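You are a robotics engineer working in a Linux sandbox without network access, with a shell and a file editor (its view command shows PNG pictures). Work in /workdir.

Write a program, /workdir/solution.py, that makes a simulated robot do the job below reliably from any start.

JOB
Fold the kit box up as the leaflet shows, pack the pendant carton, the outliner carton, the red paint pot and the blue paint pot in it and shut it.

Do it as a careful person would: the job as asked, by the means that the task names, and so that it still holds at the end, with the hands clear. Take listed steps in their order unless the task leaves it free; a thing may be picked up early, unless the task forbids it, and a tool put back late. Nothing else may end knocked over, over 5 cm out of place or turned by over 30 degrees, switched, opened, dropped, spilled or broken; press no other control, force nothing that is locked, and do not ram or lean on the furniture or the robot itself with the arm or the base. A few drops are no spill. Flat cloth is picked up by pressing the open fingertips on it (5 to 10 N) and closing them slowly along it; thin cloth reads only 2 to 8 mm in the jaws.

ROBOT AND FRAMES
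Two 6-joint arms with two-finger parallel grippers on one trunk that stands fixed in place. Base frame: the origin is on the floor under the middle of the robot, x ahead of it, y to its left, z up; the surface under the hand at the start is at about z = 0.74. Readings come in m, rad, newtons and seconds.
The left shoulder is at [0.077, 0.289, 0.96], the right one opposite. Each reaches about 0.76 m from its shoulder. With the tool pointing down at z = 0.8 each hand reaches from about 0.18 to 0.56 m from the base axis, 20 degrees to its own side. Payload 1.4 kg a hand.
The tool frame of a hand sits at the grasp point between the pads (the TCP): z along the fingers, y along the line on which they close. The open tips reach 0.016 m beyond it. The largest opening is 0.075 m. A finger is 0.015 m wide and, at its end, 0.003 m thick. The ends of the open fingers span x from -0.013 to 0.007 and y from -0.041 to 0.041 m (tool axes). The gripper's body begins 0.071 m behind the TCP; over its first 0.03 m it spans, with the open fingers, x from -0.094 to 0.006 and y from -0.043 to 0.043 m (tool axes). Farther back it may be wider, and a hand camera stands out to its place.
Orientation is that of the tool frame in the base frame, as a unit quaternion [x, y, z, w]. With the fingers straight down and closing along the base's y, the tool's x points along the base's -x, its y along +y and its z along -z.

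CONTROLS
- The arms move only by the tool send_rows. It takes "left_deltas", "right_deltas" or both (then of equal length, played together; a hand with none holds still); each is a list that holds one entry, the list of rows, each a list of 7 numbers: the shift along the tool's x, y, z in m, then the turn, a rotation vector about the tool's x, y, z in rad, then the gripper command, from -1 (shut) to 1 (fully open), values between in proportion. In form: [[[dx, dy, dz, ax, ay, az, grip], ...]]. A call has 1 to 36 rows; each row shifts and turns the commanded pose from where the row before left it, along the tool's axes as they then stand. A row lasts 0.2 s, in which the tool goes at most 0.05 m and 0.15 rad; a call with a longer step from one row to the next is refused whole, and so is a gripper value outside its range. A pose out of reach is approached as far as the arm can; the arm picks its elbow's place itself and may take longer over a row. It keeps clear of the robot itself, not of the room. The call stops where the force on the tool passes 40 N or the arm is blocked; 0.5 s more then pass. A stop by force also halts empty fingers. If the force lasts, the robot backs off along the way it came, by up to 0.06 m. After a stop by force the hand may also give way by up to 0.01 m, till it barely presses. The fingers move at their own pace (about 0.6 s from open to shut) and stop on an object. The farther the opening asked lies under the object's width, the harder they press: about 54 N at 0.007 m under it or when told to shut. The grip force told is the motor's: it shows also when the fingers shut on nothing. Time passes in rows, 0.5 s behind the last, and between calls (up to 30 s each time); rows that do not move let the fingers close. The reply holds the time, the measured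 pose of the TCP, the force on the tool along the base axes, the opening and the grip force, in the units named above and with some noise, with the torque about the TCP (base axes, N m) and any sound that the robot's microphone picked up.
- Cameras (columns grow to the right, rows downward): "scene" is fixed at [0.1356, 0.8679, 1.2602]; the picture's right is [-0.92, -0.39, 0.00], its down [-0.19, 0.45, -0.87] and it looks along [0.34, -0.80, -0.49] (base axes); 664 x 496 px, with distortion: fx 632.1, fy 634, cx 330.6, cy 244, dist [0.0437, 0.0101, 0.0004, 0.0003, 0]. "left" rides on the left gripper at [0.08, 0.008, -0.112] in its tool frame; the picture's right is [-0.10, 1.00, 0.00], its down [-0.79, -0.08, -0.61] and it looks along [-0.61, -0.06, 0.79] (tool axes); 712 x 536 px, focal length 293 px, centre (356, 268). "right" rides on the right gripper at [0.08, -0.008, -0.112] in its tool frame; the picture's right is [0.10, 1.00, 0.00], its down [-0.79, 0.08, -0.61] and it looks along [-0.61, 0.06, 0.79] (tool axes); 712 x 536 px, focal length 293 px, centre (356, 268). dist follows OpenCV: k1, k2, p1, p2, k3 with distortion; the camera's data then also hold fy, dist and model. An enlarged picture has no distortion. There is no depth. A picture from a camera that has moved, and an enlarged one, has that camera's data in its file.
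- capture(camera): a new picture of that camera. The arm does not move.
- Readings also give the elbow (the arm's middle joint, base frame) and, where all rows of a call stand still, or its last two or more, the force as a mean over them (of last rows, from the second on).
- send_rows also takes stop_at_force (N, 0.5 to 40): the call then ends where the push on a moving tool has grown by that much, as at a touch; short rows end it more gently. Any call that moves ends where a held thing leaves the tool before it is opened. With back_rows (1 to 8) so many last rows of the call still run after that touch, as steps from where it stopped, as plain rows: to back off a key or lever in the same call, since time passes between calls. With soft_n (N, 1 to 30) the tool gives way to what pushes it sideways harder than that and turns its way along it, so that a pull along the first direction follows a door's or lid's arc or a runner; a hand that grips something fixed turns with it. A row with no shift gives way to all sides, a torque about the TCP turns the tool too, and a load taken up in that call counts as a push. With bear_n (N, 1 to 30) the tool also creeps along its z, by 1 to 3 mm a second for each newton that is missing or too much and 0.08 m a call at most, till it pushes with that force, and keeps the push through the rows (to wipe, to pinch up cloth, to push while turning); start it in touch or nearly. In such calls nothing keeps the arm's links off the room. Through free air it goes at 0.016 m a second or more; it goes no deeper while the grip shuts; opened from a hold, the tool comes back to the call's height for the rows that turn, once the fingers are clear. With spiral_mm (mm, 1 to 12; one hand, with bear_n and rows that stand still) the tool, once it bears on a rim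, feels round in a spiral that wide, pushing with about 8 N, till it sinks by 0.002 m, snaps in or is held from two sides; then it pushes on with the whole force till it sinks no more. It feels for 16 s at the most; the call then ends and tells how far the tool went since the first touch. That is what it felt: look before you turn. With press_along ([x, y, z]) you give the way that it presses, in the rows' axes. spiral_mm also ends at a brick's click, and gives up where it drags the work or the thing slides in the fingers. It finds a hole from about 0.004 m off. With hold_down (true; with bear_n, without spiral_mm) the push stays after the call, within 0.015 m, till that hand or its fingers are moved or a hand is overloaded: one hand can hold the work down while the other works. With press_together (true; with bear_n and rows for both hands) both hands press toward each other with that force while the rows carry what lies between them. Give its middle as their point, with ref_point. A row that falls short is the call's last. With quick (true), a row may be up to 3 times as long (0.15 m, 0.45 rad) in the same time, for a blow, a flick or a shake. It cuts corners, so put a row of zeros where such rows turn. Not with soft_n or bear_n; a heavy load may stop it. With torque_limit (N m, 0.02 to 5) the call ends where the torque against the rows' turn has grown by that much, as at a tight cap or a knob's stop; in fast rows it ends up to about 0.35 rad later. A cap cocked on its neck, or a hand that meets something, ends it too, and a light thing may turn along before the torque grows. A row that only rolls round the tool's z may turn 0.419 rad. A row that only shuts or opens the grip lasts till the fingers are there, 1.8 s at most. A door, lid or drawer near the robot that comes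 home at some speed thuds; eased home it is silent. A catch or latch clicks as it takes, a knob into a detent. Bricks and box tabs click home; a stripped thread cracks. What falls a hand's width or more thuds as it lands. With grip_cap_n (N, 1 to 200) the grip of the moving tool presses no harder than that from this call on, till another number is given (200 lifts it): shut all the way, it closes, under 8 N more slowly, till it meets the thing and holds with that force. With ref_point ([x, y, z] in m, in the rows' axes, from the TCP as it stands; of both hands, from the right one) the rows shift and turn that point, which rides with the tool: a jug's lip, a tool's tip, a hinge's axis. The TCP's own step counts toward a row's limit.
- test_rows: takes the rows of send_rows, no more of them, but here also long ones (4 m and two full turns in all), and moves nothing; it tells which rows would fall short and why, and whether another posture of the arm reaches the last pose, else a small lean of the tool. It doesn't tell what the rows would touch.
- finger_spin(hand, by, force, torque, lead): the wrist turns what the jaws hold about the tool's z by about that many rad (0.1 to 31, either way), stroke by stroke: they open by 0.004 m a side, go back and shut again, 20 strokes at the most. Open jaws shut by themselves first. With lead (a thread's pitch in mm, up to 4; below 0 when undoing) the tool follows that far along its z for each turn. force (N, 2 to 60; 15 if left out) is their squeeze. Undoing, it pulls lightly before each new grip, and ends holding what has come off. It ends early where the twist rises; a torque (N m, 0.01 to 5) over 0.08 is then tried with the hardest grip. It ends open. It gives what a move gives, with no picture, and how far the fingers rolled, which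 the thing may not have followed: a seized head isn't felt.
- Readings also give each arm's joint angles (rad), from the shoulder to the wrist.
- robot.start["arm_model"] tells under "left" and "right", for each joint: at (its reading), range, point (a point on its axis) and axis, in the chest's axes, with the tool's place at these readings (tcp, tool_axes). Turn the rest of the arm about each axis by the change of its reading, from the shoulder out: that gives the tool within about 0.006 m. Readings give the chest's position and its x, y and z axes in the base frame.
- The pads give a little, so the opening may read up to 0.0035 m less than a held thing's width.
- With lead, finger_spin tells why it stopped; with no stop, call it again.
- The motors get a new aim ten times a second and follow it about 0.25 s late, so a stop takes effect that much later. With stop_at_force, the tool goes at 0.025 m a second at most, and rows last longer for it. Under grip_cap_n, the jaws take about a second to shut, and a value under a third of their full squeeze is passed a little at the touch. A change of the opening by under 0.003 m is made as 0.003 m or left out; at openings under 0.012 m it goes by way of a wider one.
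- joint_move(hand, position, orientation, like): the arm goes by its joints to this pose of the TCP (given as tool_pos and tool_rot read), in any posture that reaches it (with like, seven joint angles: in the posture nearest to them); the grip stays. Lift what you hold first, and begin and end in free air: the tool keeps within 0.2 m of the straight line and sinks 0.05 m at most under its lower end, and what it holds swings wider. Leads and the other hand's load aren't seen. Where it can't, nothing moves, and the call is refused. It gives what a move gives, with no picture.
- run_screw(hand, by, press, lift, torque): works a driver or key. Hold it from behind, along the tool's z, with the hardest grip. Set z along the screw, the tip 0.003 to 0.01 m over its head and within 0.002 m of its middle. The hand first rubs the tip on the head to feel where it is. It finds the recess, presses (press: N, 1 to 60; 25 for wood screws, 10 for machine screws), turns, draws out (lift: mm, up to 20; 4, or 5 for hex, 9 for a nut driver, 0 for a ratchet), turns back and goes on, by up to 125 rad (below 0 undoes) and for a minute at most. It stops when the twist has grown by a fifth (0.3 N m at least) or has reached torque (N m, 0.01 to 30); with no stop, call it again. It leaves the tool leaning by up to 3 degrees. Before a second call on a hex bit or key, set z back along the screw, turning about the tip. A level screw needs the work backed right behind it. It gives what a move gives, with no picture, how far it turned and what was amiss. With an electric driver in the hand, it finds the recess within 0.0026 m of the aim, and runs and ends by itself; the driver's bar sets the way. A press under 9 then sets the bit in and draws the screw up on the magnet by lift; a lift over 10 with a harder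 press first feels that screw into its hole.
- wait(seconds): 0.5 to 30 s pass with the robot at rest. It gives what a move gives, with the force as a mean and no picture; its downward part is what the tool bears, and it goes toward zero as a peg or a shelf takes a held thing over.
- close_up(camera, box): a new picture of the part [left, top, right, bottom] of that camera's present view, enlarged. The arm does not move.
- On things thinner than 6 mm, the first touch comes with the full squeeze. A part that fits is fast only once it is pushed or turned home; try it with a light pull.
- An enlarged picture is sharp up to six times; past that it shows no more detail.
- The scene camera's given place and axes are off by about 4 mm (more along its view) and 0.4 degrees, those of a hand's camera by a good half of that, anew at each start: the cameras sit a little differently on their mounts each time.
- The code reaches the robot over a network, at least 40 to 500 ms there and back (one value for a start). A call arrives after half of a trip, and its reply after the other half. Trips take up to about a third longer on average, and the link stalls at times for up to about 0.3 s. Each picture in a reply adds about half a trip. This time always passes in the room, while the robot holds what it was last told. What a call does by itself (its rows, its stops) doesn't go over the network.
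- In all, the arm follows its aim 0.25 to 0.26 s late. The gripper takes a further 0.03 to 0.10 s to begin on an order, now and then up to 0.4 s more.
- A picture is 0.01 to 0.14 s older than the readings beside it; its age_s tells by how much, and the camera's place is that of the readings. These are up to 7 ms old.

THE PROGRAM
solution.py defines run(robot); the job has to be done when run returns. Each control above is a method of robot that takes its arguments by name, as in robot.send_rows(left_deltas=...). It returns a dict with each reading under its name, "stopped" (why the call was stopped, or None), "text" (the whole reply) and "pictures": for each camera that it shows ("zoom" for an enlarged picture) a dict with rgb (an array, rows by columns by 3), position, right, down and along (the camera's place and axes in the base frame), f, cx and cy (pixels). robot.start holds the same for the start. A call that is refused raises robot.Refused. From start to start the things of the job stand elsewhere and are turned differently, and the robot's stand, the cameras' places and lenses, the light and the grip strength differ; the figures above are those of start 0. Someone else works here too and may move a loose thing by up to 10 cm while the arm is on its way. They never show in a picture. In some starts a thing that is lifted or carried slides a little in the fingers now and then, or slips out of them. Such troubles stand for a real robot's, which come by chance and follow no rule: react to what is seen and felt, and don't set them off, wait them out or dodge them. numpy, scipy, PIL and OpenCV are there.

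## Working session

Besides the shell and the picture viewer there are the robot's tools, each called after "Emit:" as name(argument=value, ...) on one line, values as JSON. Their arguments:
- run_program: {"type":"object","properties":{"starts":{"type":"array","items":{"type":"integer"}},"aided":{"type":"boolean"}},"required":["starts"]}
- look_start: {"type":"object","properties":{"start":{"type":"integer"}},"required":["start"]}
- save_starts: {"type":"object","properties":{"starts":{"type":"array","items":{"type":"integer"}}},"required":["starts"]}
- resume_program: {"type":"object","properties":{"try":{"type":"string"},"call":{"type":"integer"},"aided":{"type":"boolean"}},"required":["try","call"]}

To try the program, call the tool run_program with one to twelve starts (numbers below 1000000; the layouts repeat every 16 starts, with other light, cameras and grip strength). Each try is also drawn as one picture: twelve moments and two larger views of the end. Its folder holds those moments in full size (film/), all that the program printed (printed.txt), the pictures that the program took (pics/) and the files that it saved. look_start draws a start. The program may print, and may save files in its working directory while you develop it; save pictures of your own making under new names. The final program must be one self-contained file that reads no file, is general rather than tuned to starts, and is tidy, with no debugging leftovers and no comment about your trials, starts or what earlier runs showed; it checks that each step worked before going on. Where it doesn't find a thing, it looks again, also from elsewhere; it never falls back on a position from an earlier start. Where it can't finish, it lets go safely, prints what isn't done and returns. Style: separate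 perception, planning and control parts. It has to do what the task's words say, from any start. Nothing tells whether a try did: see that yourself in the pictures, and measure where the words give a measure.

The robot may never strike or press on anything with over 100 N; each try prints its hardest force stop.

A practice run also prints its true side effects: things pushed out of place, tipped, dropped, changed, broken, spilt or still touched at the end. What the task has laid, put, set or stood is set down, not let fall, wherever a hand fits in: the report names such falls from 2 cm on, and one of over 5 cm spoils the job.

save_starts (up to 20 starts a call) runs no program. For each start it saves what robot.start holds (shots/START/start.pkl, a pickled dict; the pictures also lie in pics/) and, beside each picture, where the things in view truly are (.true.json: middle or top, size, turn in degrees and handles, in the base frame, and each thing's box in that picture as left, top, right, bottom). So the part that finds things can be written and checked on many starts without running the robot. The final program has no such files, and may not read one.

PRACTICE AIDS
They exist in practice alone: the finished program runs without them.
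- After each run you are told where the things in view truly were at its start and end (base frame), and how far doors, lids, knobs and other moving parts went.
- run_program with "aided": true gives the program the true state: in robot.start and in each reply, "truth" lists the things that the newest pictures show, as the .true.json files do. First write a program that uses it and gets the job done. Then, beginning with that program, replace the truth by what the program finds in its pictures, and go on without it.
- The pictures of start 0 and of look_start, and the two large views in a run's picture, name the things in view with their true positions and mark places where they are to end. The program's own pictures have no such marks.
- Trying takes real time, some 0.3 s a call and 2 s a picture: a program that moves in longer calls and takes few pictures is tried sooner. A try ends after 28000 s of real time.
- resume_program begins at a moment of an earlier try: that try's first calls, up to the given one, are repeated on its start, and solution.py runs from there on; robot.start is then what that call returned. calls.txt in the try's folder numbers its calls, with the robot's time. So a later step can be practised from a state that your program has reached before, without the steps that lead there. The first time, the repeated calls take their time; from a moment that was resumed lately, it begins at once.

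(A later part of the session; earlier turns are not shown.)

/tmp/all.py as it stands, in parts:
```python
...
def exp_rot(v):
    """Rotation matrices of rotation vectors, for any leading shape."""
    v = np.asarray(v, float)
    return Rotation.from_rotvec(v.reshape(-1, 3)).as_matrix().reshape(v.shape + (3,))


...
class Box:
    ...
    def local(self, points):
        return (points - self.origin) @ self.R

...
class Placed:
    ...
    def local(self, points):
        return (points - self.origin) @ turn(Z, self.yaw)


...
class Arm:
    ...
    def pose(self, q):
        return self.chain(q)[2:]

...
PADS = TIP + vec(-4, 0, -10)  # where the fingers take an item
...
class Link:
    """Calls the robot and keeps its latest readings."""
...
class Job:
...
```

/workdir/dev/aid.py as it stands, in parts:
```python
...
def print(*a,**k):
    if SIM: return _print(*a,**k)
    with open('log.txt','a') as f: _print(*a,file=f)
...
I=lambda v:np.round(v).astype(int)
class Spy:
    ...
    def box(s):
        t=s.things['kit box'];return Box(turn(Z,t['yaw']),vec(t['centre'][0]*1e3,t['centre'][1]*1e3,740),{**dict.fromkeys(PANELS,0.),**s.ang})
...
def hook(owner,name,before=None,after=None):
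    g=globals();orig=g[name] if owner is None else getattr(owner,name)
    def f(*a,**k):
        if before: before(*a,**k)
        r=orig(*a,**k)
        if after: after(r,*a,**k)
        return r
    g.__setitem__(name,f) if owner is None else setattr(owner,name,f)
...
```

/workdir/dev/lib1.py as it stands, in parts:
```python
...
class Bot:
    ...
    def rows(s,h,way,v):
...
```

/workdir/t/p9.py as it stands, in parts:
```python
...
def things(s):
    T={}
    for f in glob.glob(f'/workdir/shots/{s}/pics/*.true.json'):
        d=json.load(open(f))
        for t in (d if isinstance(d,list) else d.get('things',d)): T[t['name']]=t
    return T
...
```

```bash
cd /workdir && for d in runs/063_* runs/064_*; do awk -v r=${d##*start} '/^== /{s=$0} /^STOP.*40 N|^STOP.*force/{print r, s, "|", prev} {prev=$0}' $d/log.txt; done | sed 's/(call.*real [0-9]*)//' | cut -c1-150; grep -B12 -A14 "the lid is not to be seen" runs/064_start38/log.txt | cut -c1-150
```

```text
10 == lifting the side+  |     -0/-0 i14: 75/0/19 -0.5 -0.7 -0.5 -0.7 0.1 1.0 r-1.9 b64/12 64/10/21 60/8/25
18 == lifting the side+  |     21/21 i18: 74/0/20 b59/11 55/6/21 50/9/20 46/21/21
19 == lifting the side+  |     -0/0 i14: 75/0/20 -0.3 -0.0 -0.2 -0.3 -0.0 1.1 r-2.1 b69/12 69/10/21 65/8/22
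19 == lifting the wing-  |   lever left [-45 215] 1 0 30 0.93
20 == lifting the side+  |     -0/-0 i14: 75/0/21 0.5 0.3 0.1 0.2 0.4 1.1 1.1 1.4 r-3.8 b64/13 63/10/21 47/0/17
21 == lifting the wing-  |   lever left [-45 230] 1 0 36 1.20
23 == lifting the side-  |     16/17 i16: 74/0/16 b57/14 54/14/27 51/10/26 50/6/27
23 == lifting the wing-  |   lever left [-45 230] 1 0 30 1.00
26 == lifting the wing-  |   lever left [-45 230] -1 0 36 1.20
26 == lifting the wing-  |   lever left [-45 245] 1 0 36 1.19
28 == lifting the wing-  |   lever left [-45 215] -1 0 36 1.06
28 == lifting the wing-  |   lever left [-45 245] 1 0 30 0.99
33 == lifting the wing-  |   lever left [-45 215] -1 0 36 1.10
36 == lifting the side+  |     20/18 i17: 74/0/19 b62/8 58/5/20 53/9/18 52/6/21
36 == lifting the side-  |     22/21 i18: 74/0/18 b66/6 63/10/25 59/7/25 53/8/27
36 == lifting the wing-  |   lever left [-45 215] -1 0 36 1.05
40 == lifting the wing+  |   lever right [ 45 230] 1 0 36 1.20
    seen (array([-2, -2]), np.int64(0)) w43.9 true [-4  1  0] 0
    seen (array([ 5, -1]), np.int64(0)) w36.3 true [-3 -1  0] 0
== packing the red paint pot (call 891, t 2456, real 1052)
  carry red  right 1.48 [ 245 -327] (90 -0,-0) -> [345 -13 743] (90 -0,-0)
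    seen (array([-3, -6]), np.int64(0)) w55.4 true [-4 -4  0] 0
    seen (array([1, 0]), np.int64(0)) w46.9 true [-2  0  0] 0
== packing the blue paint pot (call 910, t 2497, real 1071)
  carry blue right 1.40 [ 491 -183] (120 6,-10) -> [401 -26 743] (91 0,-12)
    seen (array([ 1, -3]), np.int64(0)) w54.8 true [ 0 -1  0] 0
    seen (array([0, 3]), np.int64(-331)) w46.9 true [-2  1  0] 0
== shutting the lid (call 933, t 2544, real 1092)
  push left 1.00 (0 -0,38) (0 -0,33)
Trying again: the lid is not to be seen as it should be
  box [375  10] 0 [4 0] top=79/86 inner=101/93 back=65/(90) lid=37/39 flap=63/61 be-=82/88 | 96[1] 78[1] 97[1] 94[0] 82[2] 77 62 95 91
  push left 1.00 (-0 0,32) (-0 0,33)
Trying again: the box is not where it was
  box [371  10] 1 [ 2 -1] top=79/86 back=46/44 lid=27/28 flap=76/61 | 65 62 59 91 89 64 64 52 83 84 75 61 63 58
  push left 1.00 (1 -1,35) (1 -1,33)
    ajar [0 1] [ 2 -1] back=91/90 lid=56/57 flap=63/60 edge [-86 115] 61
    ajar [-2  3] [0 1] back=89/89 lid=61/62 flap=118/113 edge [-53  87] 92
    flap 111 edge [-58  88]
  box [372   8] 1 [ 2 -1] top=79/86 inner=101/94 back=88/88 lid=90/95 flap=86/85 w-=92/98 | 92[2] 81[5] 89 61 92 93 94
DONE
end call 1022 t 2756
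```

```bash
cd /workdir && sed -n 371,646p src/e_control.py
```

```text
    def calibrate(self, hand):
        """Measures an arm's errors against the flat blank."""
        views, wanted = [], Tracker.ERRORS[hand.name][Arm.LASTING]
        for y in (0, 120, -40):
            views.append(self.best_view(self.room.box.at(0, y, 0), wanted, views, [hand.name], MAX_OPENING))
            self.take_in(views[-1], 45)
        self.tracker.see_fingertips(views)

    def sight(self, hand, was, point, obstacles=()):
        """Looks at the box from where a hand is about to touch it. Gives how far a point of it has moved."""
        self.expect(self.room.box, 2.0, 0.7)
        share = self.take_in(self.view(hand, obstacles))
        shift = self.room.box.at(*was.local(point)) - point
        if share is not None and share < 0.4 or np.linalg.norm(shift) > 15:
            raise Trouble("the box is not where it was")
        return shift

    def inspect(self, box, loose=()):
        """Measures the box after it was handled: it should be like this one, but loose creases may have any angle."""
        wanted = np.r_[Tracker.PLACE, self.tracker.angles(loose)]
        for attempt in range(2):
            if attempt:
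                box = locate_box(self.survey(), box, 60) or box
            self.expect(box, 10, 5)
            target = np.mean([box.middle(name) for name in ("base", *loose, *loose)], 0)
            views = [self.best_view(target, wanted)]
            for enough in (Tracker.SURE, Tracker.ENOUGH):
                views.append(self.best_view(target, wanted, views))
                before = self.tracker.state, self.tracker.covariance
                if self.confirm(views, loose, enough):
                    return
                self.tracker.adopt(*before)
        raise Trouble("the box is not to be seen as it should be")


class Levering:
    """Folds a panel with one hand that is anchored on the parent panel. In each pass the jaws bite
    the panel's edge and the hand rolls; the crease keeps a part of that, and the next bite is deeper."""

    CLEAR = 2.5  # roll at which one finger stands on the card and the other is surely off the table
    FIRST_ROLL = 30.0  # the first bite is too shallow for more
    BITE, SQUEEZE, INWARD = 12.0, 8.5, 0.08
    DWELL, LONG_DWELL = 7.0, 18.0

    def __init__(self, rig, lever):
        self.rig, self.lever, self.hand = rig, lever, rig.hands[lever.hand]
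        self.foot = None

    @property
    def angle(self):
        return self.rig.room.box.angles[self.lever.fold.name]

    def goal(self, roll, opening, grip=None, pressing=1.0):
        return Goal(self.foot, self.lever.turn(roll), self.lever.tip(opening), opening if grip is None else grip,
                    -pressing * self.lever.press * (Z + self.INWARD * self.lever.out), speed=8)

    def arrive(self):
        rig, lever = self.rig, self.lever
        rig.park(rig.other(self.hand))
        rig.travel(self.hand, Goal(lever.foot + STANDOFF * Z, lever.turn(0), lever.tip(MAX_OPENING), MAX_OPENING))
        rig.sight(self.hand, rig.room.box, lever.foot)

    def land(self, roll, inset):
        lever = self.lever
        foot = lever.fold.foot(self.rig.room.box, lever.place, inset)
        opening = min(lever.fold.span(self.angle, inset) + Fold.SLACK + 2, MAX_OPENING)
        self.hand.move(Goal(foot + STANDOFF * Z, lever.turn(roll), lever.tip(opening), opening))
        self.foot = self.hand.touch_down(foot, lever.press)
        self.press(roll, opening)

    def press(self, roll, opening, grip=None, cap=None):
        self.foot = vec(*self.foot[:2], self.hand.where(self.lever.tip(self.hand.opening))[2])
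        self.hand.move(self.goal(roll, opening, grip), grip_cap=cap)

    def leave(self, opening):
        self.hand.move(self.goal(0, opening, pressing=0), Goal(self.foot + (STANDOFF + 25) * Z, speed=12))

    def probe(self, opening):
        """Rolls the free finger down till the table holds it back. Gives the roll at which it just touches."""
        anchor, least = self.lever.tip(opening), np.inf
        for roll in np.arange(1.2, -8, -0.8):
            self.press(roll, opening)
            behind = self.hand.where(anchor * (1, -1, 1))[2] - self.hand.where(anchor)[2] - opening * sind(roll)
            least = min(least, behind)
            if behind > least + 1.3:
                break
        return roll + np.degrees((behind - least - 0.5) / opening)

    def bite(self, roll, span, cap):
        """Closes the jaws slowly on the edge. A free finger that sticks on the table is eased."""
        for eased in (0, 0.5, 1.0):
            steps = np.arange(self.hand.opening - 3.2, span - 14, -3.2)
            self.hand.move(*(self.goal(roll + eased, max(grip, span - 2), grip) for grip in steps), grip_cap=cap)
            if self.hand.opening < span + 4:
                break

    def one_pass(self):
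        """Gives the angle at which the panel should rest afterward."""
        hand, fold, angle = self.hand, self.lever.fold, self.angle
        inset, flat = fold.inset(angle), angle < 8
        rolls = (7, min(self.FIRST_ROLL, self.lever.most)) if flat else np.linspace(0, self.lever.most, 4)[1:]
        self.land(self.CLEAR if flat else 0.0, inset)
        wide, cap, rolled = hand.opening, self.BITE if flat else self.SQUEEZE, 0.0
        self.bite(self.probe(wide) if flat else 0.0, fold.span(angle, inset), cap)
        for roll in rolls:
            if hand.squeeze > 2 or not flat:
                grip = max(hand.opening - (17 if flat else 13), fold.narrowest(roll, inset) - 4)
                self.press(roll, hand.opening - 3, grip, cap)
                rolled = roll
        if rolled > 10:
            hand.wait(self.DWELL)
            hand.move(self.goal(rolled, hand.opening + 6), self.goal(rolled * 0.6, wide), self.goal(0, wide))
            angle = max(angle, rest_angle(angle + rolled))
        self.leave(wide)
        return angle

    def lift(self, wanted):
        """Passes till the panel rests at the wanted angle. Gives the angle."""
        rig, name = self.rig, self.lever.fold.name
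        self.arrive()
        for _ in range(5):
            before, after = self.angle, self.one_pass()
            rig.expect(rig.room.box.folded({name: after}), 4, 1.5)
            missed = after == before < 8
            if missed or not rig.confirm([rig.view(self.hand)], [name]) or not before + 3 < self.angle < wanted:
                break
        return self.angle

    def push_over(self):
        """Closes the jaws on a panel that is half up, till the free fingertip has pushed it far past square."""
        fold, most = self.lever.fold, self.lever.most
        inset, last = fold.far_inset, fold.last
        narrow = (CARD / 2 * (1 + cosd(last)) + inset * sind(last)) / sind(last - most) - fold.spare
        self.arrive()
        span = fold.span(self.angle, inset)
        self.land(2, inset)
        for share in np.linspace(0, 1, 6):
            self.press(2 + share * (most - 2), span - 3 + share * (narrow - span + 3), cap=fold.squeeze)
        self.hand.wait(self.LONG_DWELL)
        self.hand.move(self.goal(most * 0.7, narrow + 14), self.goal(most * 0.3, inset + 16), self.goal(2, inset + 28))
        self.leave(inset + 28)
        return rest_angle(last)


class Pushing:
    """One hand follows a path against the card's spring while the other keeps the blank in place."""

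    MOST = 11.0
    LEEWAY = 18.0  # how far the blank may slide

    def __init__(self, rig, plan):
        self.rig, self.plan, self.box = rig, plan, rig.room.box
        self.hand = rig.hands[plan.hand]
        self.holder = rig.other(self.hand)
        self.foot, self.shift, self.first_shift = None, np.zeros(3), np.zeros(3)

    def hold_down(self):
        rig, hold = self.rig, replace(self.plan.holder, grip=0.0)
        over = replace(hold, p=hold.p + STANDOFF * Z)
        rig.make_way(self.holder, swept_spheres(self.holder.arm, [over, hold]))
        rig.travel(self.holder, over)
        self.shift = rig.sight(self.holder, self.box, hold.p)
        self.holder.touch_down(hold.p + self.shift, HOLD)
        self.foot = self.holder.where() - self.shift

    def stop_with(self, path):
        """Sets the other hand's fingertips beside a wall, so that the box cannot slide that way."""
        self.rig.travel(self.holder, path[0])
        self.shift = self.rig.sight(self.holder, self.box, path[-1].p)
        self.holder.move(*(replace(goal, p=goal.p + self.shift, speed=8) for goal in path[1:]))
        self.holder.settle(path[-1].p + self.shift)
        self.foot = self.holder.where() - self.shift

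    def approach(self):
        first, second = self.plan.path[:2]
        self.rig.travel(self.hand, replace(first, p=first.p + self.shift))
        self.shift = self.first_shift = self.rig.sight(self.hand, self.box, second.p)
        self.foot = self.holder.where() - self.shift

    def slid(self):
        """How far the blank has moved, taking the other hand along."""
        if self.foot is not None:
            self.shift = (self.holder.where() - self.foot) * (1, 1, 0)
            if np.linalg.norm(self.shift - self.first_shift) > self.LEEWAY:
                raise Trouble("the box slides instead of folding")
        return self.shift

    def step(self, goal):
        pressing = goal.force.any()
        if pressing:
            self.hand.correct(self.MOST)
        else:
            self.hand.trim = self.hand.trim * 0.3
        self.hand.move(replace(goal, p=goal.p + self.slid(), speed=8 if pressing else 15))
        if goal.dwell:
            self.hand.wait(goal.dwell)

    def follow(self, goals):
        for goal in goals:
            self.step(goal)

    def let_go(self):
        self.foot = None
        self.rig.lift_off(self.holder)

    def run(self):
        self.hold_down()
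        self.approach()
        self.follow(self.plan.path[1:])
        self.let_go()


class Latching(Pushing):
    """One hand rolls the inner wall over and pinches it; the other presses on the wall's top till the tabs click."""

    PINCHED = 6.0, 12.0, 26.0  # openings with front wall, ear and inner wall in the jaws: least, snug, largest
    TRIALS = (22, 8), (28, 8), (28, 50), (28, 6), (32, 50), (32, 6)  # force on the top, and squeeze

    def __init__(self, rig, plan):
        super().__init__(rig, plan.roll)
        self.press, self.clicks = plan.press, rig.link.clicks

    @property
    def latched(self):
        return self.rig.link.clicks >= self.clicks + 2

    def squeeze(self, cap):
        """A hard pinch brings the tabs over their slots; a light one lets them slide down."""
        if self.hand.squeeze > cap + 6:
            self.hand.move(Goal(grip=self.hand.opening + 6), Goal())
        self.hand.move(Goal(grip=0), *[Goal()] * 5, grip_cap=cap)

    def pinch(self):
        """The ears stand proud of the wall, and the inner wall has to wedge them down."""
        (least, snug, largest), goal = self.PINCHED, self.plan.path[-1]
        for number, cap in enumerate((30, 30, 50, 50, 50, 50, 50)):
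            if number > 2 and self.hand.opening < snug:
                break
            self.hand.trim = self.hand.trim * (0.4 if self.hand.opening < largest else 1.0)
            self.hand.move(replace(goal, p=goal.p + self.slid()), *[Goal()] * 8, grip_cap=cap)
        self.hand.trim, pinched = np.zeros(6), least < self.hand.opening < largest
        if self.hand.opening < snug:
            self.squeeze(8)
        return pinched

    def press_home(self):
        rig, presser = self.rig, self.holder
        rig.expect(self.box.folded(ROLLED).moved(*(self.box.origin + self.slid())[:2], self.box.yaw), 4, 2)
        self.let_go()
        rig.travel(presser, replace(self.press, p=self.press.p + self.shift + STANDOFF * Z, grip=0.0))
        rig.take_in(rig.view(presser))
        foot = presser.touch_down(rig.room.box.at(*self.box.local(self.press.p)), 6)
        for force, cap in self.TRIALS:
            if not self.latched:
                presser.move(Goal(foot, force=-force * Z))
                self.squeeze(cap)
        if self.latched:  # out of the pinch, the tabs go all the way down
            self.hand.move(Goal(grip=20), Goal(), Goal())
            presser.move(*[Goal(foot, force=-30 * Z)] * 6)
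        presser.move(Goal(foot))

    def run(self):
        """Gives the angles that the creases should have afterward."""
        self.hold_down()
        self.approach()
        self.follow(self.plan.path[1:-1])
        pinched = self.pinch()
        if pinched:
            self.press_home()
        self.hand.move(Goal(grip=36 if self.latched else MAX_OPENING), *[Goal()] * 3, grip_cap=20)
        self.rig.lift_off(self.hand)
        self.let_go()
        return LATCHED if self.latched else {"front": 52, "top": 25 if pinched else 8, "inner": 72 if pinched else 62}
```

Emit:
run_program(starts=[18,22,30,31])

```text
start 18: the program ran to its end; ended at 2207 s after 915 calls; force stops 0; side effects: none; picture: runs/070_start18/film.png
truly, at the start (base frame, m): kit box middle [0.353, 0.021, 0.741], turned 6.0 degrees; pendant carton middle [0.511, -0.253, 0.75], turned -118.0 degrees; kit box inside top [0.353, 0.023, 0.743], turned 6.0 degrees; outliner carton middle [0.425, -0.324, 0.75], turned 69.0 degrees; red paint pot middle [0.3, -0.248, 0.752], turned 129.0 degrees; blue paint pot middle [0.24, -0.404, 0.752], turned -111.0 degrees; kit box left side middle [0.25, 0.01, 0.741], turned to -0.0 degrees (shut 90.0, open 0.0); kit box left front ear middle [0.263, -0.097, 0.741], turned to -0.0 degrees (shut 90.0, open 0.0); kit box front wall middle [0.365, -0.086, 0.741], turned to -0.0 degrees (shut 90.0, open 0.0); kit box left back ear middle [0.239, 0.117, 0.741], turned to 0.0 degrees (shut 90.0, open 0.0); kit box back wall middle [0.341, 0.129, 0.741], turned to -0.0 degrees (shut 90.0, open 0.0); kit box wall top middle [0.368, -0.116, 0.741], turned to -0.0 degrees (shut 90.0, open 0.0); kit box inner wall middle [0.372, -0.145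, 0.741], turned to -0.0 degrees (shut 90.0, open 0.0); kit box right side middle [0.455, 0.033, 0.741], turned to -0.0 degrees (shut 90.0, open 0.0); kit box right front ear middle [0.467, -0.074, 0.741], turned to -0.0 degrees (shut 90.0, open 0.0); kit box right back ear middle [0.443, 0.14, 0.741], turned to 0.0 degrees (shut 90.0, open 0.0)
truly, at the end (base frame, m): kit box middle [0.367, 0.015, 0.741], turned -2.0 degrees; kit box left back ear middle [0.322, 0.095, 0.768], turned to 89.8 degrees (shut 90.0, open 0.0); kit box back wall middle [0.37, 0.098, 0.768], turned to 87.8 degrees (shut 90.0, open 0.0); kit box wall top middle [0.364, -0.063, 0.795], turned to 84.1 degrees (shut 90.0, open 0.0); kit box front wall middle [0.364, -0.067, 0.768], turned to 89.5 degrees (shut 90.0, open 0.0); kit box inner wall middle [0.365, -0.059, 0.769], turned to 95.1 degrees (shut 90.0, open 0.0); kit box left lid wing middle [0.297, 0.022, 0.771], turned to 95.9 degrees (shut 90.0, open 0.0); kit box lid middle [0.367, 0.022, 0.791], turned to 94.6 degrees (shut 90.0, open 0.0); kit box left side middle [0.29, 0.018, 0.768], turned to 89.7 degrees (shut 90.0, open 0.0); kit box right side middle [0.443, 0.013, 0.768], turned to 89.7 degrees (shut 90.0, open 0.0); leaflet middle [0.657, 0.148, 0.873], turned -83.0 degrees
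truly, parts that move: kit box left side turns from 90 (shut) to 0 (open) degrees: -0 at the start, -0 to 138.4 on the way, 89.7 at the end; kit box left front ear turns from 90 (shut) to 0 (open) degrees: -0 at the start, -7.8 to 156.9 on the way, 89.6 at the end; kit box front wall turns from 90 (shut) to 0 (open) degrees: -0 at the start, -0.3 to 92.9 on the way, 89.5 at the end; kit box left back ear turns from 90 (shut) to 0 (open) degrees: 0 at the start, -7.8 to 156.4 on the way, 89.8 at the end; kit box back wall turns from 90 (shut) to 0 (open) degrees: -0 at the start, -2.4 to 90.5 on the way, 87.8 at the end; kit box wall top turns from 90 (shut) to 0 (open) degrees: -0 at the start, -0.1 to 86 on the way, 84.1 at the end; kit box inner wall turns from 90 (shut) to 0 (open) degrees: -0 at the start, -0.1 to 128.9 on the way, 95.1 at the end; kit box right side turns from 90 (shut) to 0 (open) degrees: -0 at the start, -0 to 136 on the way, 89.7 at the end
The box is folded, packed and shut.

start 22: the program ran to its end; ended at 2531 s after 1059 calls; force stops 0; side effects: none; picture: runs/070_start22/film.png
truly, at the start (base frame, m): kit box middle [0.419, 0.052, 0.741], turned 30.0 degrees; pendant carton middle [0.592, -0.243, 0.75], turned -132.0 degrees; kit box inside top [0.418, 0.054, 0.743], turned 30.0 degrees; outliner carton middle [0.389, -0.195, 0.75], turned -139.0 degrees; red paint pot middle [0.241, -0.331, 0.752], turned 29.0 degrees; blue paint pot middle [0.491, -0.184, 0.752], turned -90.0 degrees; kit box left side middle [0.329, 0.0, 0.741], turned to -0.0 degrees (shut 90.0, open 0.0); kit box left back ear middle [0.275, 0.093, 0.741], turned to 0.0 degrees (shut 90.0, open 0.0); kit box back wall middle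 [0.364, 0.146, 0.741], turned to -0.0 degrees (shut 90.0, open 0.0); kit box left front ear middle [0.383, -0.093, 0.741], turned to -0.0 degrees (shut 90.0, open 0.0); kit box left lid wing middle [0.231, 0.191, 0.741], turned to 0.0 degrees (shut 90.0, open 0.0); kit box front wall middle [0.473, -0.041, 0.741], turned to -0.0 degrees (shut 90.0, open 0.0); kit box lid middle [0.312, 0.235, 0.741], turned to -0.0 degrees (shut 90.0, open 0.0); kit box wall top middle [0.488, -0.067, 0.741], turned to -0.0 degrees (shut 90.0, open 0.0); kit box right side middle [0.508, 0.104, 0.741], turned to -0.0 degrees (shut 90.0, open 0.0); kit box right back ear middle [0.454, 0.197, 0.741], turned to 0.0 degrees (shut 90.0, open 0.0)
truly, at the end (base frame, m): kit box middle [0.367, 0.02, 0.741], turned 0.0 degrees; kit box left back ear middle [0.32, 0.098, 0.768], turned to 89.5 degrees (shut 90.0, open 0.0); kit box back wall middle [0.367, 0.102, 0.768], turned to 87.8 degrees (shut 90.0, open 0.0); kit box wall top middle [0.367, -0.059, 0.795], turned to 82.2 degrees (shut 90.0, open 0.0); kit box front wall middle [0.367, -0.062, 0.768], turned to 89.5 degrees (shut 90.0, open 0.0); kit box inner wall middle [0.367, -0.055, 0.769], turned to 97.0 degrees (shut 90.0, open 0.0); kit box lid flap middle [0.367, -0.05, 0.766], turned to 85.1 degrees (shut 90.0, open 0.0); kit box lid middle [0.367, 0.027, 0.791], turned to 94.7 degrees (shut 90.0, open 0.0); kit box left lid wing middle [0.297, 0.025, 0.771], turned to 94.8 degrees (shut 90.0, open 0.0); kit box left side middle [0.291, 0.02, 0.768], turned to 89.7 degrees (shut 90.0, open 0.0); kit box right side middle [0.444, 0.02, 0.768], turned to 89.7 degrees (shut 90.0, open 0.0)
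truly, parts that move: kit box left side turns from 90 (shut) to 0 (open) degrees: -0 at the start, -0 to 138.7 on the way, 89.7 at the end; kit box left back ear turns from 90 (shut) to 0 (open) degrees: 0 at the start, -8.3 to 144.1 on the way, 89.5 at the end; kit box back wall turns from 90 (shut) to 0 (open) degrees: -0 at the start, -1.2 to 90.5 on the way, 87.8 at the end; kit box left front ear turns from 90 (shut) to 0 (open) degrees: -0 at the start, -8.3 to 161 on the way, 89.6 at the end; kit box left lid wing turns from 90 (shut) to 0 (open) degrees: 0 at the start, 0 to 159.2 on the way, 94.8 at the end; kit box front wall turns from 90 (shut) to 0 (open) degrees: -0 at the start, -0.3 to 91 on the way, 89.5 at the end; kit box lid turns from 90 (shut) to 0 (open) degrees: -0 at the start, -0.7 to 94.7 on the way, 94.7 at the end; kit box wall top turns from 90 (shut) to 0 (open) degrees: -0 at the start, -0.1 to 89.8 on the way, 82.2 at the end
Trying again: the left arm did not get through: row 13 (row 13: the arm would meet the other arm; short by 0.004 m and 0.017 rad)
The box is folded, packed and shut.

start 30: the program ran to its end; ended at 2724 s after 997 calls; force stops 2, the hardest at 40 N; side effects: none; picture: runs/070_start30/film.png
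truly, at the start (base frame, m): kit box middle [0.343, 0.113, 0.741], turned -29.0 degrees; pendant carton middle [0.319, -0.325, 0.75], turned 14.0 degrees; kit box inside top [0.344, 0.114, 0.743], turned -29.0 degrees; outliner carton middle [0.483, -0.174, 0.75], turned 30.0 degrees; red paint pot middle [0.24, -0.16, 0.752], turned -21.0 degrees; blue paint pot middle [0.243, -0.253, 0.752], turned -8.0 degrees; kit box front wall middle [0.29, 0.018, 0.741], turned to -0.0 degrees (shut 90.0, open 0.0); kit box wall top middle [0.275, -0.008, 0.741], turned to -0.0 degrees (shut 90.0, open 0.0); kit box inner wall middle [0.261, -0.034, 0.741], turned to -0.0 degrees (shut 90.0, open 0.0); kit box left front ear middle [0.2, 0.069, 0.741], turned to -0.0 degrees (shut 90.0, open 0.0); kit box right front ear middle [0.38, -0.031, 0.741], turned to -0.0 degrees (shut 90.0, open 0.0); kit box left side middle [0.253, 0.163, 0.741], turned to -0.0 degrees (shut 90.0, open 0.0); kit box right side middle [0.433, 0.062, 0.741], turned to -0.0 degrees (shut 90.0, open 0.0); kit box back wall middle [0.396, 0.207, 0.741], turned to -0.0 degrees (shut 90.0, open 0.0); kit box left back ear middle [0.306, 0.257, 0.741], turned to 0.0 degrees (shut 90.0, open 0.0); kit box right back ear middle [0.485, 0.156, 0.741], turned to 0.0 degrees (shut 90.0, open 0.0)
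truly, at the end (base frame, m): kit box middle [0.366, 0.012, 0.741], turned -1.0 degrees; kit box back wall middle [0.367, 0.094, 0.768], turned to 87.8 degrees (shut 90.0, open 0.0); kit box wall top middle [0.365, -0.067, 0.795], turned to 87.3 degrees (shut 90.0, open 0.0); kit box front wall middle [0.365, -0.07, 0.768], turned to 89.5 degrees (shut 90.0, open 0.0); kit box inner wall middle [0.365, -0.063, 0.769], turned to 91.9 degrees (shut 90.0, open 0.0); kit box lid flap middle [0.365, -0.059, 0.766], turned to 85.1 degrees (shut 90.0, open 0.0); kit box lid middle [0.366, 0.019, 0.791], turned to 94.7 degrees (shut 90.0, open 0.0); kit box left lid wing middle [0.296, 0.017, 0.771], turned to 96.3 degrees (shut 90.0, open 0.0); kit box left side middle [0.289, 0.013, 0.768], turned to 89.7 degrees (shut 90.0, open 0.0); kit box right side middle [0.443, 0.01, 0.768], turned to 89.7 degrees (shut 90.0, open 0.0); cream rosebud middle [0.4, 0.739, 0.806], turned -90.0 degrees
truly, parts that move: kit box front wall turns from 90 (shut) to 0 (open) degrees: -0 at the start, -0.2 to 91.1 on the way, 89.5 at the end; kit box wall top turns from 90 (shut) to 0 (open) degrees: -0 at the start, -1.9 to 89.8 on the way, 87.3 at the end; kit box inner wall turns from 90 (shut) to 0 (open) degrees: -0 at the start, -0.1 to 123.5 on the way, 91.9 at the end; kit box left front ear turns from 90 (shut) to 0 (open) degrees: -0 at the start, -7.2 to 161.3 on the way, 89.6 at the end; kit box right front ear turns from 90 (shut) to 0 (open) degrees: -0 at the start, -6.3 to 148.4 on the way, 89.6 at the end; kit box left side turns from 90 (shut) to 0 (open) degrees: -0 at the start, -0 to 138.2 on the way, 89.7 at the end; kit box right side turns from 90 (shut) to 0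 (open) degrees: -0 at the start, -0 to 137.7 on the way, 89.7 at the end; kit box back wall turns from 90 (shut) to 0 (open) degrees: -0 at the start, -1.2 to 90.5 on the way, 87.8 at the end
Trying again: the left arm did not get through: stopped in row 4 (left hand): the force on the tool passed its limit at 40 N (the readings are from after the stop); the commanded pose is now the measured one
Trying again: the left arm did not get through: stopped in row 4 (left hand): the force on the tool passed its limit at 40 N (the readings are from after the stop); the commanded pose is now the measured one
Trying again: the left arm did not get through: row 3 (row 3: the arm would meet the robot's body; short by 0.003 m and 0.0 rad)
The box is folded, packed and shut.

start 31: the program ran to its end; ended at 2641 s after 1060 calls; force stops 0; side effects: none; picture: runs/070_start31/film.png
truly, at the start (base frame, m): kit box middle [0.491, 0.007, 0.741], turned -23.0 degrees; pendant carton middle [0.368, -0.182, 0.75], turned -115.0 degrees; kit box inside top [0.492, 0.009, 0.743], turned -23.0 degrees; outliner carton middle [0.358, -0.311, 0.75], turned -156.0 degrees; red paint pot middle [0.659, -0.175, 0.752], turned -70.0 degrees; blue paint pot middle [0.579, -0.286, 0.752], turned 83.0 degrees; kit box left side middle [0.396, 0.047, 0.741], turned to -0.0 degrees (shut 90.0, open 0.0); kit box left front ear middle [0.354, -0.052, 0.741], turned to -0.0 degrees (shut 90.0, open 0.0); kit box inner wall middle [0.426, -0.147, 0.741], turned to 0.0 degrees (shut 90.0, open 0.0); kit box wall top middle [0.437, -0.12, 0.741], turned to -0.0 degrees (shut 90.0, open 0.0); kit box left back ear middle [0.438, 0.146, 0.741], turned to 0.0 degrees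 (shut 90.0, open 0.0); kit box front wall middle [0.449, -0.092, 0.741], turned to -0.0 degrees (shut 90.0, open 0.0); kit box right front ear middle [0.544, -0.132, 0.741], turned to -0.0 degrees (shut 90.0, open 0.0); kit box back wall middle [0.533, 0.107, 0.741], turned to -0.0 degrees (shut 90.0, open 0.0); kit box left lid wing middle [0.49, 0.241, 0.741], turned to 0.0 degrees (shut 90.0, open 0.0); kit box right side middle [0.586, -0.033, 0.741], turned to -0.0 degrees (shut 90.0, open 0.0)
truly, at the end (base frame, m): kit box middle [0.371, 0.017, 0.741], turned -1.0 degrees; kit box left back ear middle [0.326, 0.096, 0.768], turned to 89.5 degrees (shut 90.0, open 0.0); kit box back wall middle [0.373, 0.099, 0.768], turned to 87.8 degrees (shut 90.0, open 0.0); kit box wall top middle [0.369, -0.062, 0.795], turned to 88.4 degrees (shut 90.0, open 0.0); kit box front wall middle [0.369, -0.065, 0.768], turned to 89.5 degrees (shut 90.0, open 0.0); kit box inner wall middle [0.369, -0.058, 0.768], turned to 90.8 degrees (shut 90.0, open 0.0); kit box lid middle [0.371, 0.024, 0.791], turned to 94.7 degrees (shut 90.0, open 0.0); kit box left lid wing middle [0.301, 0.023, 0.771], turned to 96.5 degrees (shut 90.0, open 0.0); kit box left side middle [0.294, 0.019, 0.768], turned to 89.7 degrees (shut 90.0, open 0.0); kit box right side middle [0.448, 0.015, 0.768], turned to 89.7 degrees (shut 90.0, open 0.0)
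truly, parts that move: kit box left side turns from 90 (shut) to 0 (open) degrees: -0 at the start, -0 to 137.3 on the way, 89.7 at the end; kit box left front ear turns from 90 (shut) to 0 (open) degrees: -0 at the start, -5.6 to 144.3 on the way, 89.6 at the end; kit box inner wall turns from 90 (shut) to 0 (open) degrees: 0 at the start, -0.1 to 123.2 on the way, 90.8 at the end; kit box wall top turns from 90 (shut) to 0 (open) degrees: -0 at the start, -1.6 to 90.9 on the way, 88.4 at the end; kit box left back ear turns from 90 (shut) to 0 (open) degrees: 0 at the start, -5.5 to 157.7 on the way, 89.5 at the end; kit box front wall turns from 90 (shut) to 0 (open) degrees: -0 at the start, -0.3 to 91.4 on the way, 89.5 at the end; kit box right front ear turns from 90 (shut) to 0 (open) degrees: -0 at the start, -5.6 to 149.5 on the way, 89.6 at the end; kit box back wall turns from 90 (shut) to 0 (open) degrees: -0 at the start, -1.9 to 90.5 on the way, 87.8 at the end
Trying again: the pendant carton is not in the jaws
The box is folded, packed and shut.
```

```bash
cd /workdir && cat mk.sh && sed -n 75,100p dev/aid.py | cut -c1-260 && sed -n 188,235p src/b_models.py && grep -n "def plan_packing" -B75 -A62 src/d_planning.py
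```

```text
#!/bin/bash
# mk.sh 'python overrides' [run task] : build a dev solution.py; with run+task, embed that state for resume_program
cd /workdir; cat src/[a-f]_*.py dev/aid.py > solution.py
python3 - "$2" "$3" >> solution.py <<'E'
import sys,pickle,base64,glob
if sys.argv[1]:
    d=glob.glob(f'/workdir/runs/{sys.argv[1]}*')[0];D=pickle.load(open(d+'/data.pkl','rb'));k=[k for k in D['marks'] if sys.argv[2] in k][0];S={**D['marks'][k],'start':D['start']}
    print("STATE=__import__('pickle').loads(__import__('base64').b64decode(%r))"%base64.b64encode(pickle.dumps(S)))
    print('resume',d.split('/')[-1],k,'call',S['n'],file=sys.stderr)
E
echo "$1" >> solution.py; python3 -c "import ast;ast.parse(open('solution.py').read())"
    SPY.close_up(camera='scene',box=[float(x) for x in(u-r,v-r*.747,u+r,v+r*.747)])
def hook(owner,name,before=None,after=None):
    g=globals();orig=g[name] if owner is None else getattr(owner,name)
    def f(*a,**k):
        if before: before(*a,**k)
        r=orig(*a,**k)
        if after: after(r,*a,**k)
        return r
    g.__setitem__(name,f) if owner is None else setattr(owner,name,f)
def desc(R):
    z=-R[:,2];L=exp_rot(np.cross(Z,z)/max(np.linalg.norm(np.cross(Z,z)),1e-9)*np.arccos(np.clip(z[2],-1,1)));Y0=L.T@R@DOWN.T
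    return '(%.0f %.0f,%.0f)'%(np.degrees(np.arctan2(Y0[1,0],Y0[0,0])),*np.degrees(np.arcsin(z[:2])))
verb=lambda:any(v in NOW[0] for v in VERB)
def angles(B,names): return ' '.join(f"{SHORT(n)}={B.angles[n]:.0f}"+(f"/{SPY.fresh[n]:.0f}" if n in SPY.fresh else f"/({SPY.ang[n]:.0f})" if n in SPY.ang else '') for n in names)
SHARES=[]
def _see0(T,view,radius=24): SPY.shots[-1].setdefault('see',[]).append(dict(before=(T.state,T.covariance),radius=radius)) if SPY.shots else 0
def _scan(T,views,loose): SPY.shots[-1].setdefault('scan',[]).append(dict(before=(T.state,T.covariance),n=len(views),loose=loose)) if SPY.shots else 0
hook(Tracker,'scan',_scan)
def _see1(r,T,view,*a,**k): SHARES.append('-' if r is None else '%.0f'%(r*100))
hook(Tracker,'see',_see0,_see1)
def _insp(r,rig,box,creases=()):
    B=rig.room.box;e=B.origin[:2]-SPY.box().origin[:2] if 'kit box' in SPY.things and SPY.fresh else ''
    print('  box',I(B.origin[:2]),I(B.yaw),I(e) if len(e) else '',angles(B,[n for n in CREASES if n in creases or abs(B.angles[n]-SPY.fresh.get(n,B.angles[n]))>5]),'|',*SHARES[-14:]);SHARES.clear()
hook(Rig,'inspect',None,_insp)
hook(Rig,'sight',None,lambda r,*a,**k:SHARES.append(SHARES.pop()+'[%.0f]'%np.linalg.norm(r)) if SHARES else 0)
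def _lev(lv,*a): l=lv.lever;print('  lever',l.hand,I(lv.rig.room.box.local(l.foot)[:2]),l.side,l.lean,l.most,'%.2f'%l.score)
@dataclass
class Item(Placed):
    """A thing to pack: a carton with a white label, or a pot with a coloured lid."""
    name: str = ""
    size: tuple = ()
    colour: str = None  # of the lid, or of the stripe beside the label
    label: float = 0.0  # its width; a pot has none

    def rim(self, z=10.0):
        """Points round it."""
        around = turn(Z, np.arange(0, 360, 7.5)) @ X
        if self.label:
            around /= np.abs(around).max(1, keepdims=True)
        return self.origin + (around * self.size / 2 + z * Z) @ turn(Z, self.yaw).T

    def distance(self, points):
        local, (length, width, height) = self.local(points), self.size
        if not self.label:
            local = np.stack([np.linalg.norm(local[..., :2], axis=-1), 0 * local[..., 1], local[..., 2]], -1)
        return block_distance(local, vec(-length / 2, -width / 2, 0), vec(length / 2, width / 2, height))


ITEMS = [Item(name="pendant carton", size=(52, 52, 20), colour="green", label=39),
         Item(name="outliner carton", size=(85, 28, 20), label=21),
         Item(name="red paint pot", size=(39, 39, 24), colour="red"),
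         Item(name="blue paint pot", size=(39, 39, 24), colour="blue")]


# ======================================================================================
# Model of an arm
# ======================================================================================

HANDS = ("left", "right")
MOVING_JOINTS = [0, 1, 3, 4, 5, 6]  # the third of the seven readings never changes
STIFFNESS = vec(80, 80, 80, 10, 10, 10) * 1e3  # N mm / rad
DEAD_BAND = vec(0.007, 0.018, 0.013, 0.012, 0.011, 0.013)  # lag that the joints' friction causes
GIVE = vec(0.8, 0.8, 0.9, 7, 7, 5) * 1e-6  # rad / N mm that the motors do not read
MAX_OPENING = 75.0
TIP = vec(0, 0, 15.5)  # end of the shut fingers in the tool frame


def fingertip(side, opening, edge=0.0):
    """End of the pad of one finger (side +1 or -1) in the tool frame."""
    return TIP + vec(edge, side * opening / 2, 0)


def hand_spheres(opening):
    """Spheres (x, y, z, radius) in the tool frame that stand for the hand, the fingers' ends first."""
707-            if 1.4 - cost > best.score:
708-                scores = np.minimum(taking[chosen], rate(arm, target, 8, chosen))
709-                scores = np.where(scores > 0.1, scores + 0.5, scores - 9) - awkward[chosen] - cost
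710-                if scores.max() > best.score:
711-                    i = chosen[scores.argmax()]
712-                    best = Transfer(hand, item, target, grasps[i], heights[i], item.size[1], scores.max())
713-    return best
714-
715-
716-def level_distance(points, cloud):
717-    return sphere_distance(points * (1, 1, 0), np.column_stack([cloud[:, :2], np.zeros((len(cloud), 2))]))
718-
719-
720-def free_spots(room, item, boxes):
721-    """Places on the table for an item, clear of all the boxes, and their costs, the least first."""
722-    spots = block_points(np.arange(230, 660, 20), np.arange(-500, 560, 20), (TABLE,))
723-    gaps = [(room.table.support(spots) - 35) * 2, room.scenery_distance(spots) - 60,
724-            level_distance(spots, np.vstack([box.cloud()[::3] for box in boxes])) - item.size[0] / 2 - 30]
725-    gaps += [other.distance(spots) - item.size[0] / 2 - 12 for other in room.items.values() if other.name != item.name]
726-    gap = np.min(gaps, 0)
727-    reach = np.linalg.norm(np.abs(spots[:, :2]) - (380, 300), axis=1)
728-    costs = (np.linalg.norm(spots - item.origin, axis=1) + 2 * reach - 8 * np.minimum(gap, 30)) / 2000
729-    order = [i for i in np.argsort(costs) if gap[i] > 0]
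730-    return spots[order], costs[order] - costs[order].min(initial=9.0)
731-
732-
733-def plan_clearing(arms, room, others, item, boxes):
734-    """How to set an item aside."""
735-    spots, costs = free_spots(room, item, boxes)
736-    for batch in (slice(8), slice(8, 80, 6), slice(80, None, 20)):
737-        options = [(replace(item, origin=spot, yaw=item.yaw + turned), cost + abs(turned) / 1000)
738-                   for spot, cost in zip(spots[batch], costs[batch]) for turned in (0, 45, -45, 90, -90)]
739-        plan = plan_transfer(arms, room, others, item, *zip(*options)) if options else Transfer()
740-        if plan.score > 0:
741-            break
742-    return plan
743-
744-
745-PULL = 9.0
746-
747-
748-def plan_pull(arms, room, others, item):
749-    """For an item that the jaws cannot take where it is: the shut fingers press on its top and draw it away."""
750-    ways = block_points(range(0, 360, 30), (0, 20, 35, 50, 62), range(0, 360, 30))
751-    turns = turn(turn(Z, ways[:, 0]) @ X, ways[:, 1]) @ turn(Z, ways[:, 2]) @ DOWN
752-    bare = replace(room, items={name: other for name, other in room.items.items() if name != item.name})
753-    top, best = item.at(0, 0, item.size[2]), Push("", [], None, -np.inf)
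754-    near = [spot for spot in free_spots(room, item, [room.box])[0] if 40 < np.linalg.norm(spot - item.origin) < 95]
755-    for spot in near[:6]:
756-        rims = np.linspace(0, spot - item.origin, 6)[1:, None] + item.rim()
757-        if bare.clearance(rims, 0.0, working=False).min() < 1:
758-            continue
759-        for hand, arm in arms.items():
760-            points = top + STANDOFF * Z, top, top + spot - item.origin
761-            scores = np.min([ease(arm, bare, p, turns, lowest_tip(turns), 0, -PULL * Z, others=others[hand])
762-                             for p in points], 0)
763-            scores = np.where(scores > 0.1, scores + 0.5, scores - 9) - 0.006 * ways[:, 1] - room.whims(len(ways))
764-            if scores.max() > best.score:
765-                R = turns[scores.argmax()]
766-                best = Push(hand, [Goal(p, R, lowest_tip(R), 0.0) for p in points], None, scores.max())
767-        if best.score > 0:
768-            break
769-    return best
770-
771-
772-SLOTS = {"pendant carton": (-25, 34, 0), "outliner carton": (33, 30, 90),
773-         "red paint pot": (-28, -28, 0), "blue paint pot": (27, -41, 0)}
774-
775-
776-def leeway(box, item):
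777-    """How far an item is from where the wings and the flap will come down, and from the back wall."""
778-    rim = box.local(item.rim())[:, :2]
779-    return np.minimum(rim - (-67, -66), (67, 79) - rim).min()
780-
781-
782:def plan_packing(arms, room, others, item):
783-    """An item goes to its slot, or a little beside it if that leaves more room to its neighbours."""
784-    def slotted(item, aside=0 * X):
785-        x, y, yaw = SLOTS[item.name]
786-        place = vec(-x if room.box.lid_right else x, y, CARD) + aside
787-        return replace(item, origin=room.box.at(*place), yaw=room.box.yaw + yaw)
788-
789-    def spacing(aside):
790-        target = slotted(item, aside)
791-        gaps = [other.distance(target.rim()).min() for other in neighbours]
792-        return min(*gaps, leeway(room.box, target) + 3, 9) - 0.2 * np.linalg.norm(aside)
793-
794-    neighbours = [other if other.origin[2] > TABLE else slotted(other)
795-                  for other in room.items.values() if other.name != item.name]
796-    target = slotted(item, max(block_points(*[range(-10, 11, 2)] * 2, (0,)), key=spacing))
797-    step = 30 if not item.label else 90 if item.size[0] == item.size[1] else 180
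798-    targets = [replace(target, yaw=target.yaw + turned) for turned in range(0, 360, step)]
799-    return plan_transfer(arms, room, others, item, targets, [0.0] * len(targets))
```

```bash
cd /workdir && sed -n 655,714p src/d_planning.py && grep -n "^class Room" -B1 -A62 src/*.py | cut -d- -f3- && grep -n "^class Goal" -A12 src/*.py | cut -d- -f3- && grep -n "^HOVER\|^STANDOFF\|HOVER =" src/*.py
```

```text
    stages = [box.toward(target, *shares) for shares in itertools.product((1, 0.6, 0.3, 0), repeat=2) if any(shares)]
    for stage in sorted(stages, key=target.apart):
        safe = min(map(room.footing, swept(box, stage))) >= min(room.footing(box) - 2, -8)
        if safe and abs(wrapped(stage.yaw - box.yaw)) < 50:
            plan = plan_slide(arms, room, stage)
            if plan.score > 0.3:
                return stage, plan
    raise Trouble("the box cannot be slid to where the hands can work on it")


# --- Moving the items --------------------------------------------------------------------

PADS = TIP + vec(-4, 0, -10)  # where the fingers take an item
HOVER = 50.0


@dataclass
class Transfer:
    hand: str = ""
    item: Item = None
    target: Item = None
    grasp: np.ndarray = None  # the tool's orientation in the item's frame
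    height: float = 0.0  # of the pads over the item's bottom
    width: float = 0.0
    score: float = -np.inf

    def goal(self, item, above=0.0, play=None):
        return Goal(item.at(0, 0, self.height + above), turn(Z, item.yaw) @ self.grasp, PADS,
                    None if play is None else min(self.width + play, MAX_OPENING), speed=10)


def plan_transfer(arms, room, others, item, targets, costs):
    """How to take an item to one of the targets, each of which has a cost."""
    yaws = range(0, 360, 30 if not item.label else 90 if item.size[0] == item.size[1] else 180)
    ways = block_points(yaws, (0, 12, 24, 34, 42, -12, -24, -34), (0, 8, -8))
    grasps = turn(Z, ways[:, 0]) @ DOWN @ turn(X, ways[:, 2]) @ turn(Y, -ways[:, 1])
    corners = np.array([fingertip(side, item.size[1], edge) - PADS for side in (1, -1) for edge in (6, -7)])
    heights = 4 - (grasps[:, 2] @ corners.T).min(1)
    awkward = 0.005 * np.abs(ways[:, 1] - 5) + 0.04 * np.abs(ways[:, 2]) + room.whims(len(ways))
    room, best = replace(room, floor=TABLE - 10), Transfer()

    def rate(arm, place, play, chosen):
        p, R = place.origin + heights[chosen, None] * Z, turn(Z, place.yaw) @ grasps[chosen]
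        opening = min(item.size[1] + play, MAX_OPENING)
        return np.minimum(*(ease(arm, room, p + above * Z, R, PADS, opening, working=False,
                                 ignore=[item.name], others=others[arm.name] + (0, 0, 0, 20), room_for=9.0)
                            for above in (0, HOVER + 25)))

    for hand, arm in arms.items():
        taking = rate(arm, item, 16, slice(None))
        chosen = np.argsort(awkward - taking)[:min(40, (taking > 0.1).sum())]
        for target, cost in zip(targets, costs) if len(chosen) else ():
            if 1.4 - cost > best.score:
                scores = np.minimum(taking[chosen], rate(arm, target, 8, chosen))
                scores = np.where(scores > 0.1, scores + 0.5, scores - 9) - awkward[chosen] - cost
                if scores.max() > best.score:
                    i = chosen[scores.argmax()]
                    best = Transfer(hand, item, target, grasps[i], heights[i], item.size[1], scores.max())
    return best

@dataclass
src/d_planning.py:18:class Room:
    """What is known of the things around the robot."""
    box: Box = None
    items: dict = field(default_factory=dict)
    table: Table = None
    leaflet: Leaflet = None
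    floor: float = TABLE
    caution: float = 0.0  # more room that the hands leave to the robot itself, after it refused a move
    attempt: int = 0  # at the present step
    misses: tuple = ()  # its plans that had no effect

    def start_afresh(self):
        self.caution, self.attempt, self.misses = 0.0, 0, ()

    def whims(self, count):
        """Random costs, so that a step that went wrong is tried in another way."""
        return np.random.default_rng(self.attempt).uniform(0, 0.12 * min(self.attempt, 3), count)

    def scenery_distance(self, points):
        nearest = np.full(points.shape[:-1], 999.0)
        if self.table is not None:
            nearest = self.table.wall_distance(points)
        return nearest if self.leaflet is None else np.minimum(nearest, self.leaflet.distance(points) - 8)

    def body_distance(self, points):
        x, y, z = np.moveaxis(points, -1, 0)
        posts = np.maximum(np.hypot(x - Arm.MOUNT[0], np.abs(y) + Arm.MOUNT[1]) - POST_RADIUS, z - POST_TOP)
        return np.minimum(np.maximum(x - BEAM_FRONT, z - BEAM_TOP), posts) - self.caution

    def clearance(self, middles, radii, ignore=(), others=None, working=True):
        """Least gap between spheres and the room. While working, the fingers' ends may touch table and box."""
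        gap = middles[..., 2] - self.floor
        if self.box is not None:
            gap = np.minimum(gap, self.box.distance(middles, ignore))
        if working:
            gap[..., :FINGER_ENDS] = 999.0
        gap = np.minimum(gap, np.minimum(self.body_distance(middles) + 5, self.scenery_distance(middles)))
        for name, item in self.items.items():
            if name not in ignore:
                gap = np.minimum(gap, item.distance(middles))
        if others is not None:
            gap = np.minimum(gap, sphere_distance(middles, others) - self.caution)
        return (gap - radii).min(-1)

    def footing(self, box):
        """How far the box is from standing badly: too near the wall or the leaflet, or too far over the edge."""
        base = np.array([box.at(x, y, 0) for x, y in PANELS["base"].outline])
        return min(self.scenery_distance(box.cloud()).min() - 20, self.table.support(base).min() + 15)

    def supported(self, places):
        """Those places (x, y) of the box that can be pressed on."""
        points = np.array([self.box.at(x, y, CARD) for x, y in places])
        return points[self.table.support(points) > 8]


def sphere_distance(points, spheres):
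    flat = points.reshape(-1, 3).astype(np.float32) - 500
    middles = spheres[:, :3].astype(np.float32) - 500
    nearest = np.empty(len(flat))
    for i in range(0, len(flat), 4000):
        part = flat[i:i + 4000]
        squared = (part ** 2).sum(1)[:, None] + (middles ** 2).sum(1) - 2 * part @ middles.T
        nearest[i:i + 4000] = (np.sqrt(np.maximum(squared, 0)) - spheres[:, 3]).min(1)
src/d_planning.py:6:class Goal:
    """Where a point of the tool is to go. What is None stays as it is."""
    p: np.ndarray = None
    R: np.ndarray = None
    tip: np.ndarray = None
    grip: float = None
    force: np.ndarray = field(default_factory=lambda: np.zeros(3))
    speed: float = 25.0  # mm a row
    dwell: float = 0.0  # seconds; a crease that is held for a while springs back less


@dataclass
class Room:
src/d_planning.py:237:STANDOFF = 45.0
src/d_planning.py:668:HOVER = 50.0
```

```bash
cd /workdir && cat >> dev/aid.py <<'EOF'
# ---- drop experiment
DROPS=0;SEED=0;SPAN=(4,32);DROP=dict(left=None,count={},rng=None,name='')
def _taken(r,c):
    DROP['rng']=DROP['rng'] or np.random.default_rng(SEED);n=r.name
    if DROP['count'].get(n,0)<DROPS: DROP['count'][n]=DROP['count'].get(n,0)+1;DROP.update(left=int(DROP['rng'].integers(*SPAN)),name=n,c=c)
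hook(Carrying,'take',None,_taken)
_call=Link.call
def _dropping(link,control,**kw):
    if DROP['left'] is not None and control=='send_rows' and DROP['c'].hand.name+'_deltas' in kw:
        h=DROP['c'].hand;rows=kw[h.name+'_deltas'][0];k=DROP['left']
        if k<len(rows):
            p,R=h.arm.pose(h.command)
            for row in rows[:k+1]: p=p+R@np.array(row[:3])*1e3;R=R@exp_rot(np.array(row[3:6]))
            print('  DROP',DROP['name'][:4],'at',I(SPY.rig.room.box.local(p+R@PADS)));DROP['left']=None
            rows+=[[0]*6+[-1] for _ in range(min(max(k+7-len(rows),0),36-len(rows)))]
            for row in rows[k:k+2]: row[6]=min(2*(h.opening+7)/75-1,1)
        else: DROP['left']-=len(rows)
    return _call(link,control,**kw)
Link.call=_dropping
def _where(name):
    t=SPY.things[name];B=SPY.rig.room.box;return '%s true %s tilt %s yaw %s'%(name[:4],I(B.local(np.array(t['centre'])*1e3)),t['tilt'],t['yaw'])
_search=Job.search
def _searching(job,name):
    try: r=_search(job,name);print('  FOUND',_where(name),'as',I(job.room.box.local(r.origin)),I(r.size),'shot',len(SPY.shots));return r
    except Trouble: print('  LOST',_where(name),'shot',len(SPY.shots));raise
Job.search=_searching
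_pack=Job.pack
def _packing(job,name):
    try: _pack(job,name);DROP['left']=None;print('  PACKED',_where(name))
    except Trouble as e:
        if not DROPS: raise
        print('  FAILED',e,_where(name));DROP['left']=None
Job.pack=_packing
EOF
./mk.sh 'DROPS=3;SEED=1' 064_start37 "packing the pendant"; ./mk.sh 'DROPS=3;SEED=1' 064_start40 "packing the pendant";./mk.sh 'DROPS=3;SEED=1' 064_start37 "packing the pendant"
```

```text
resume 064_start37 packing the pendant carton call 872
resume 064_start40 packing the pendant carton call 897
resume 064_start37 packing the pendant carton call 872
```

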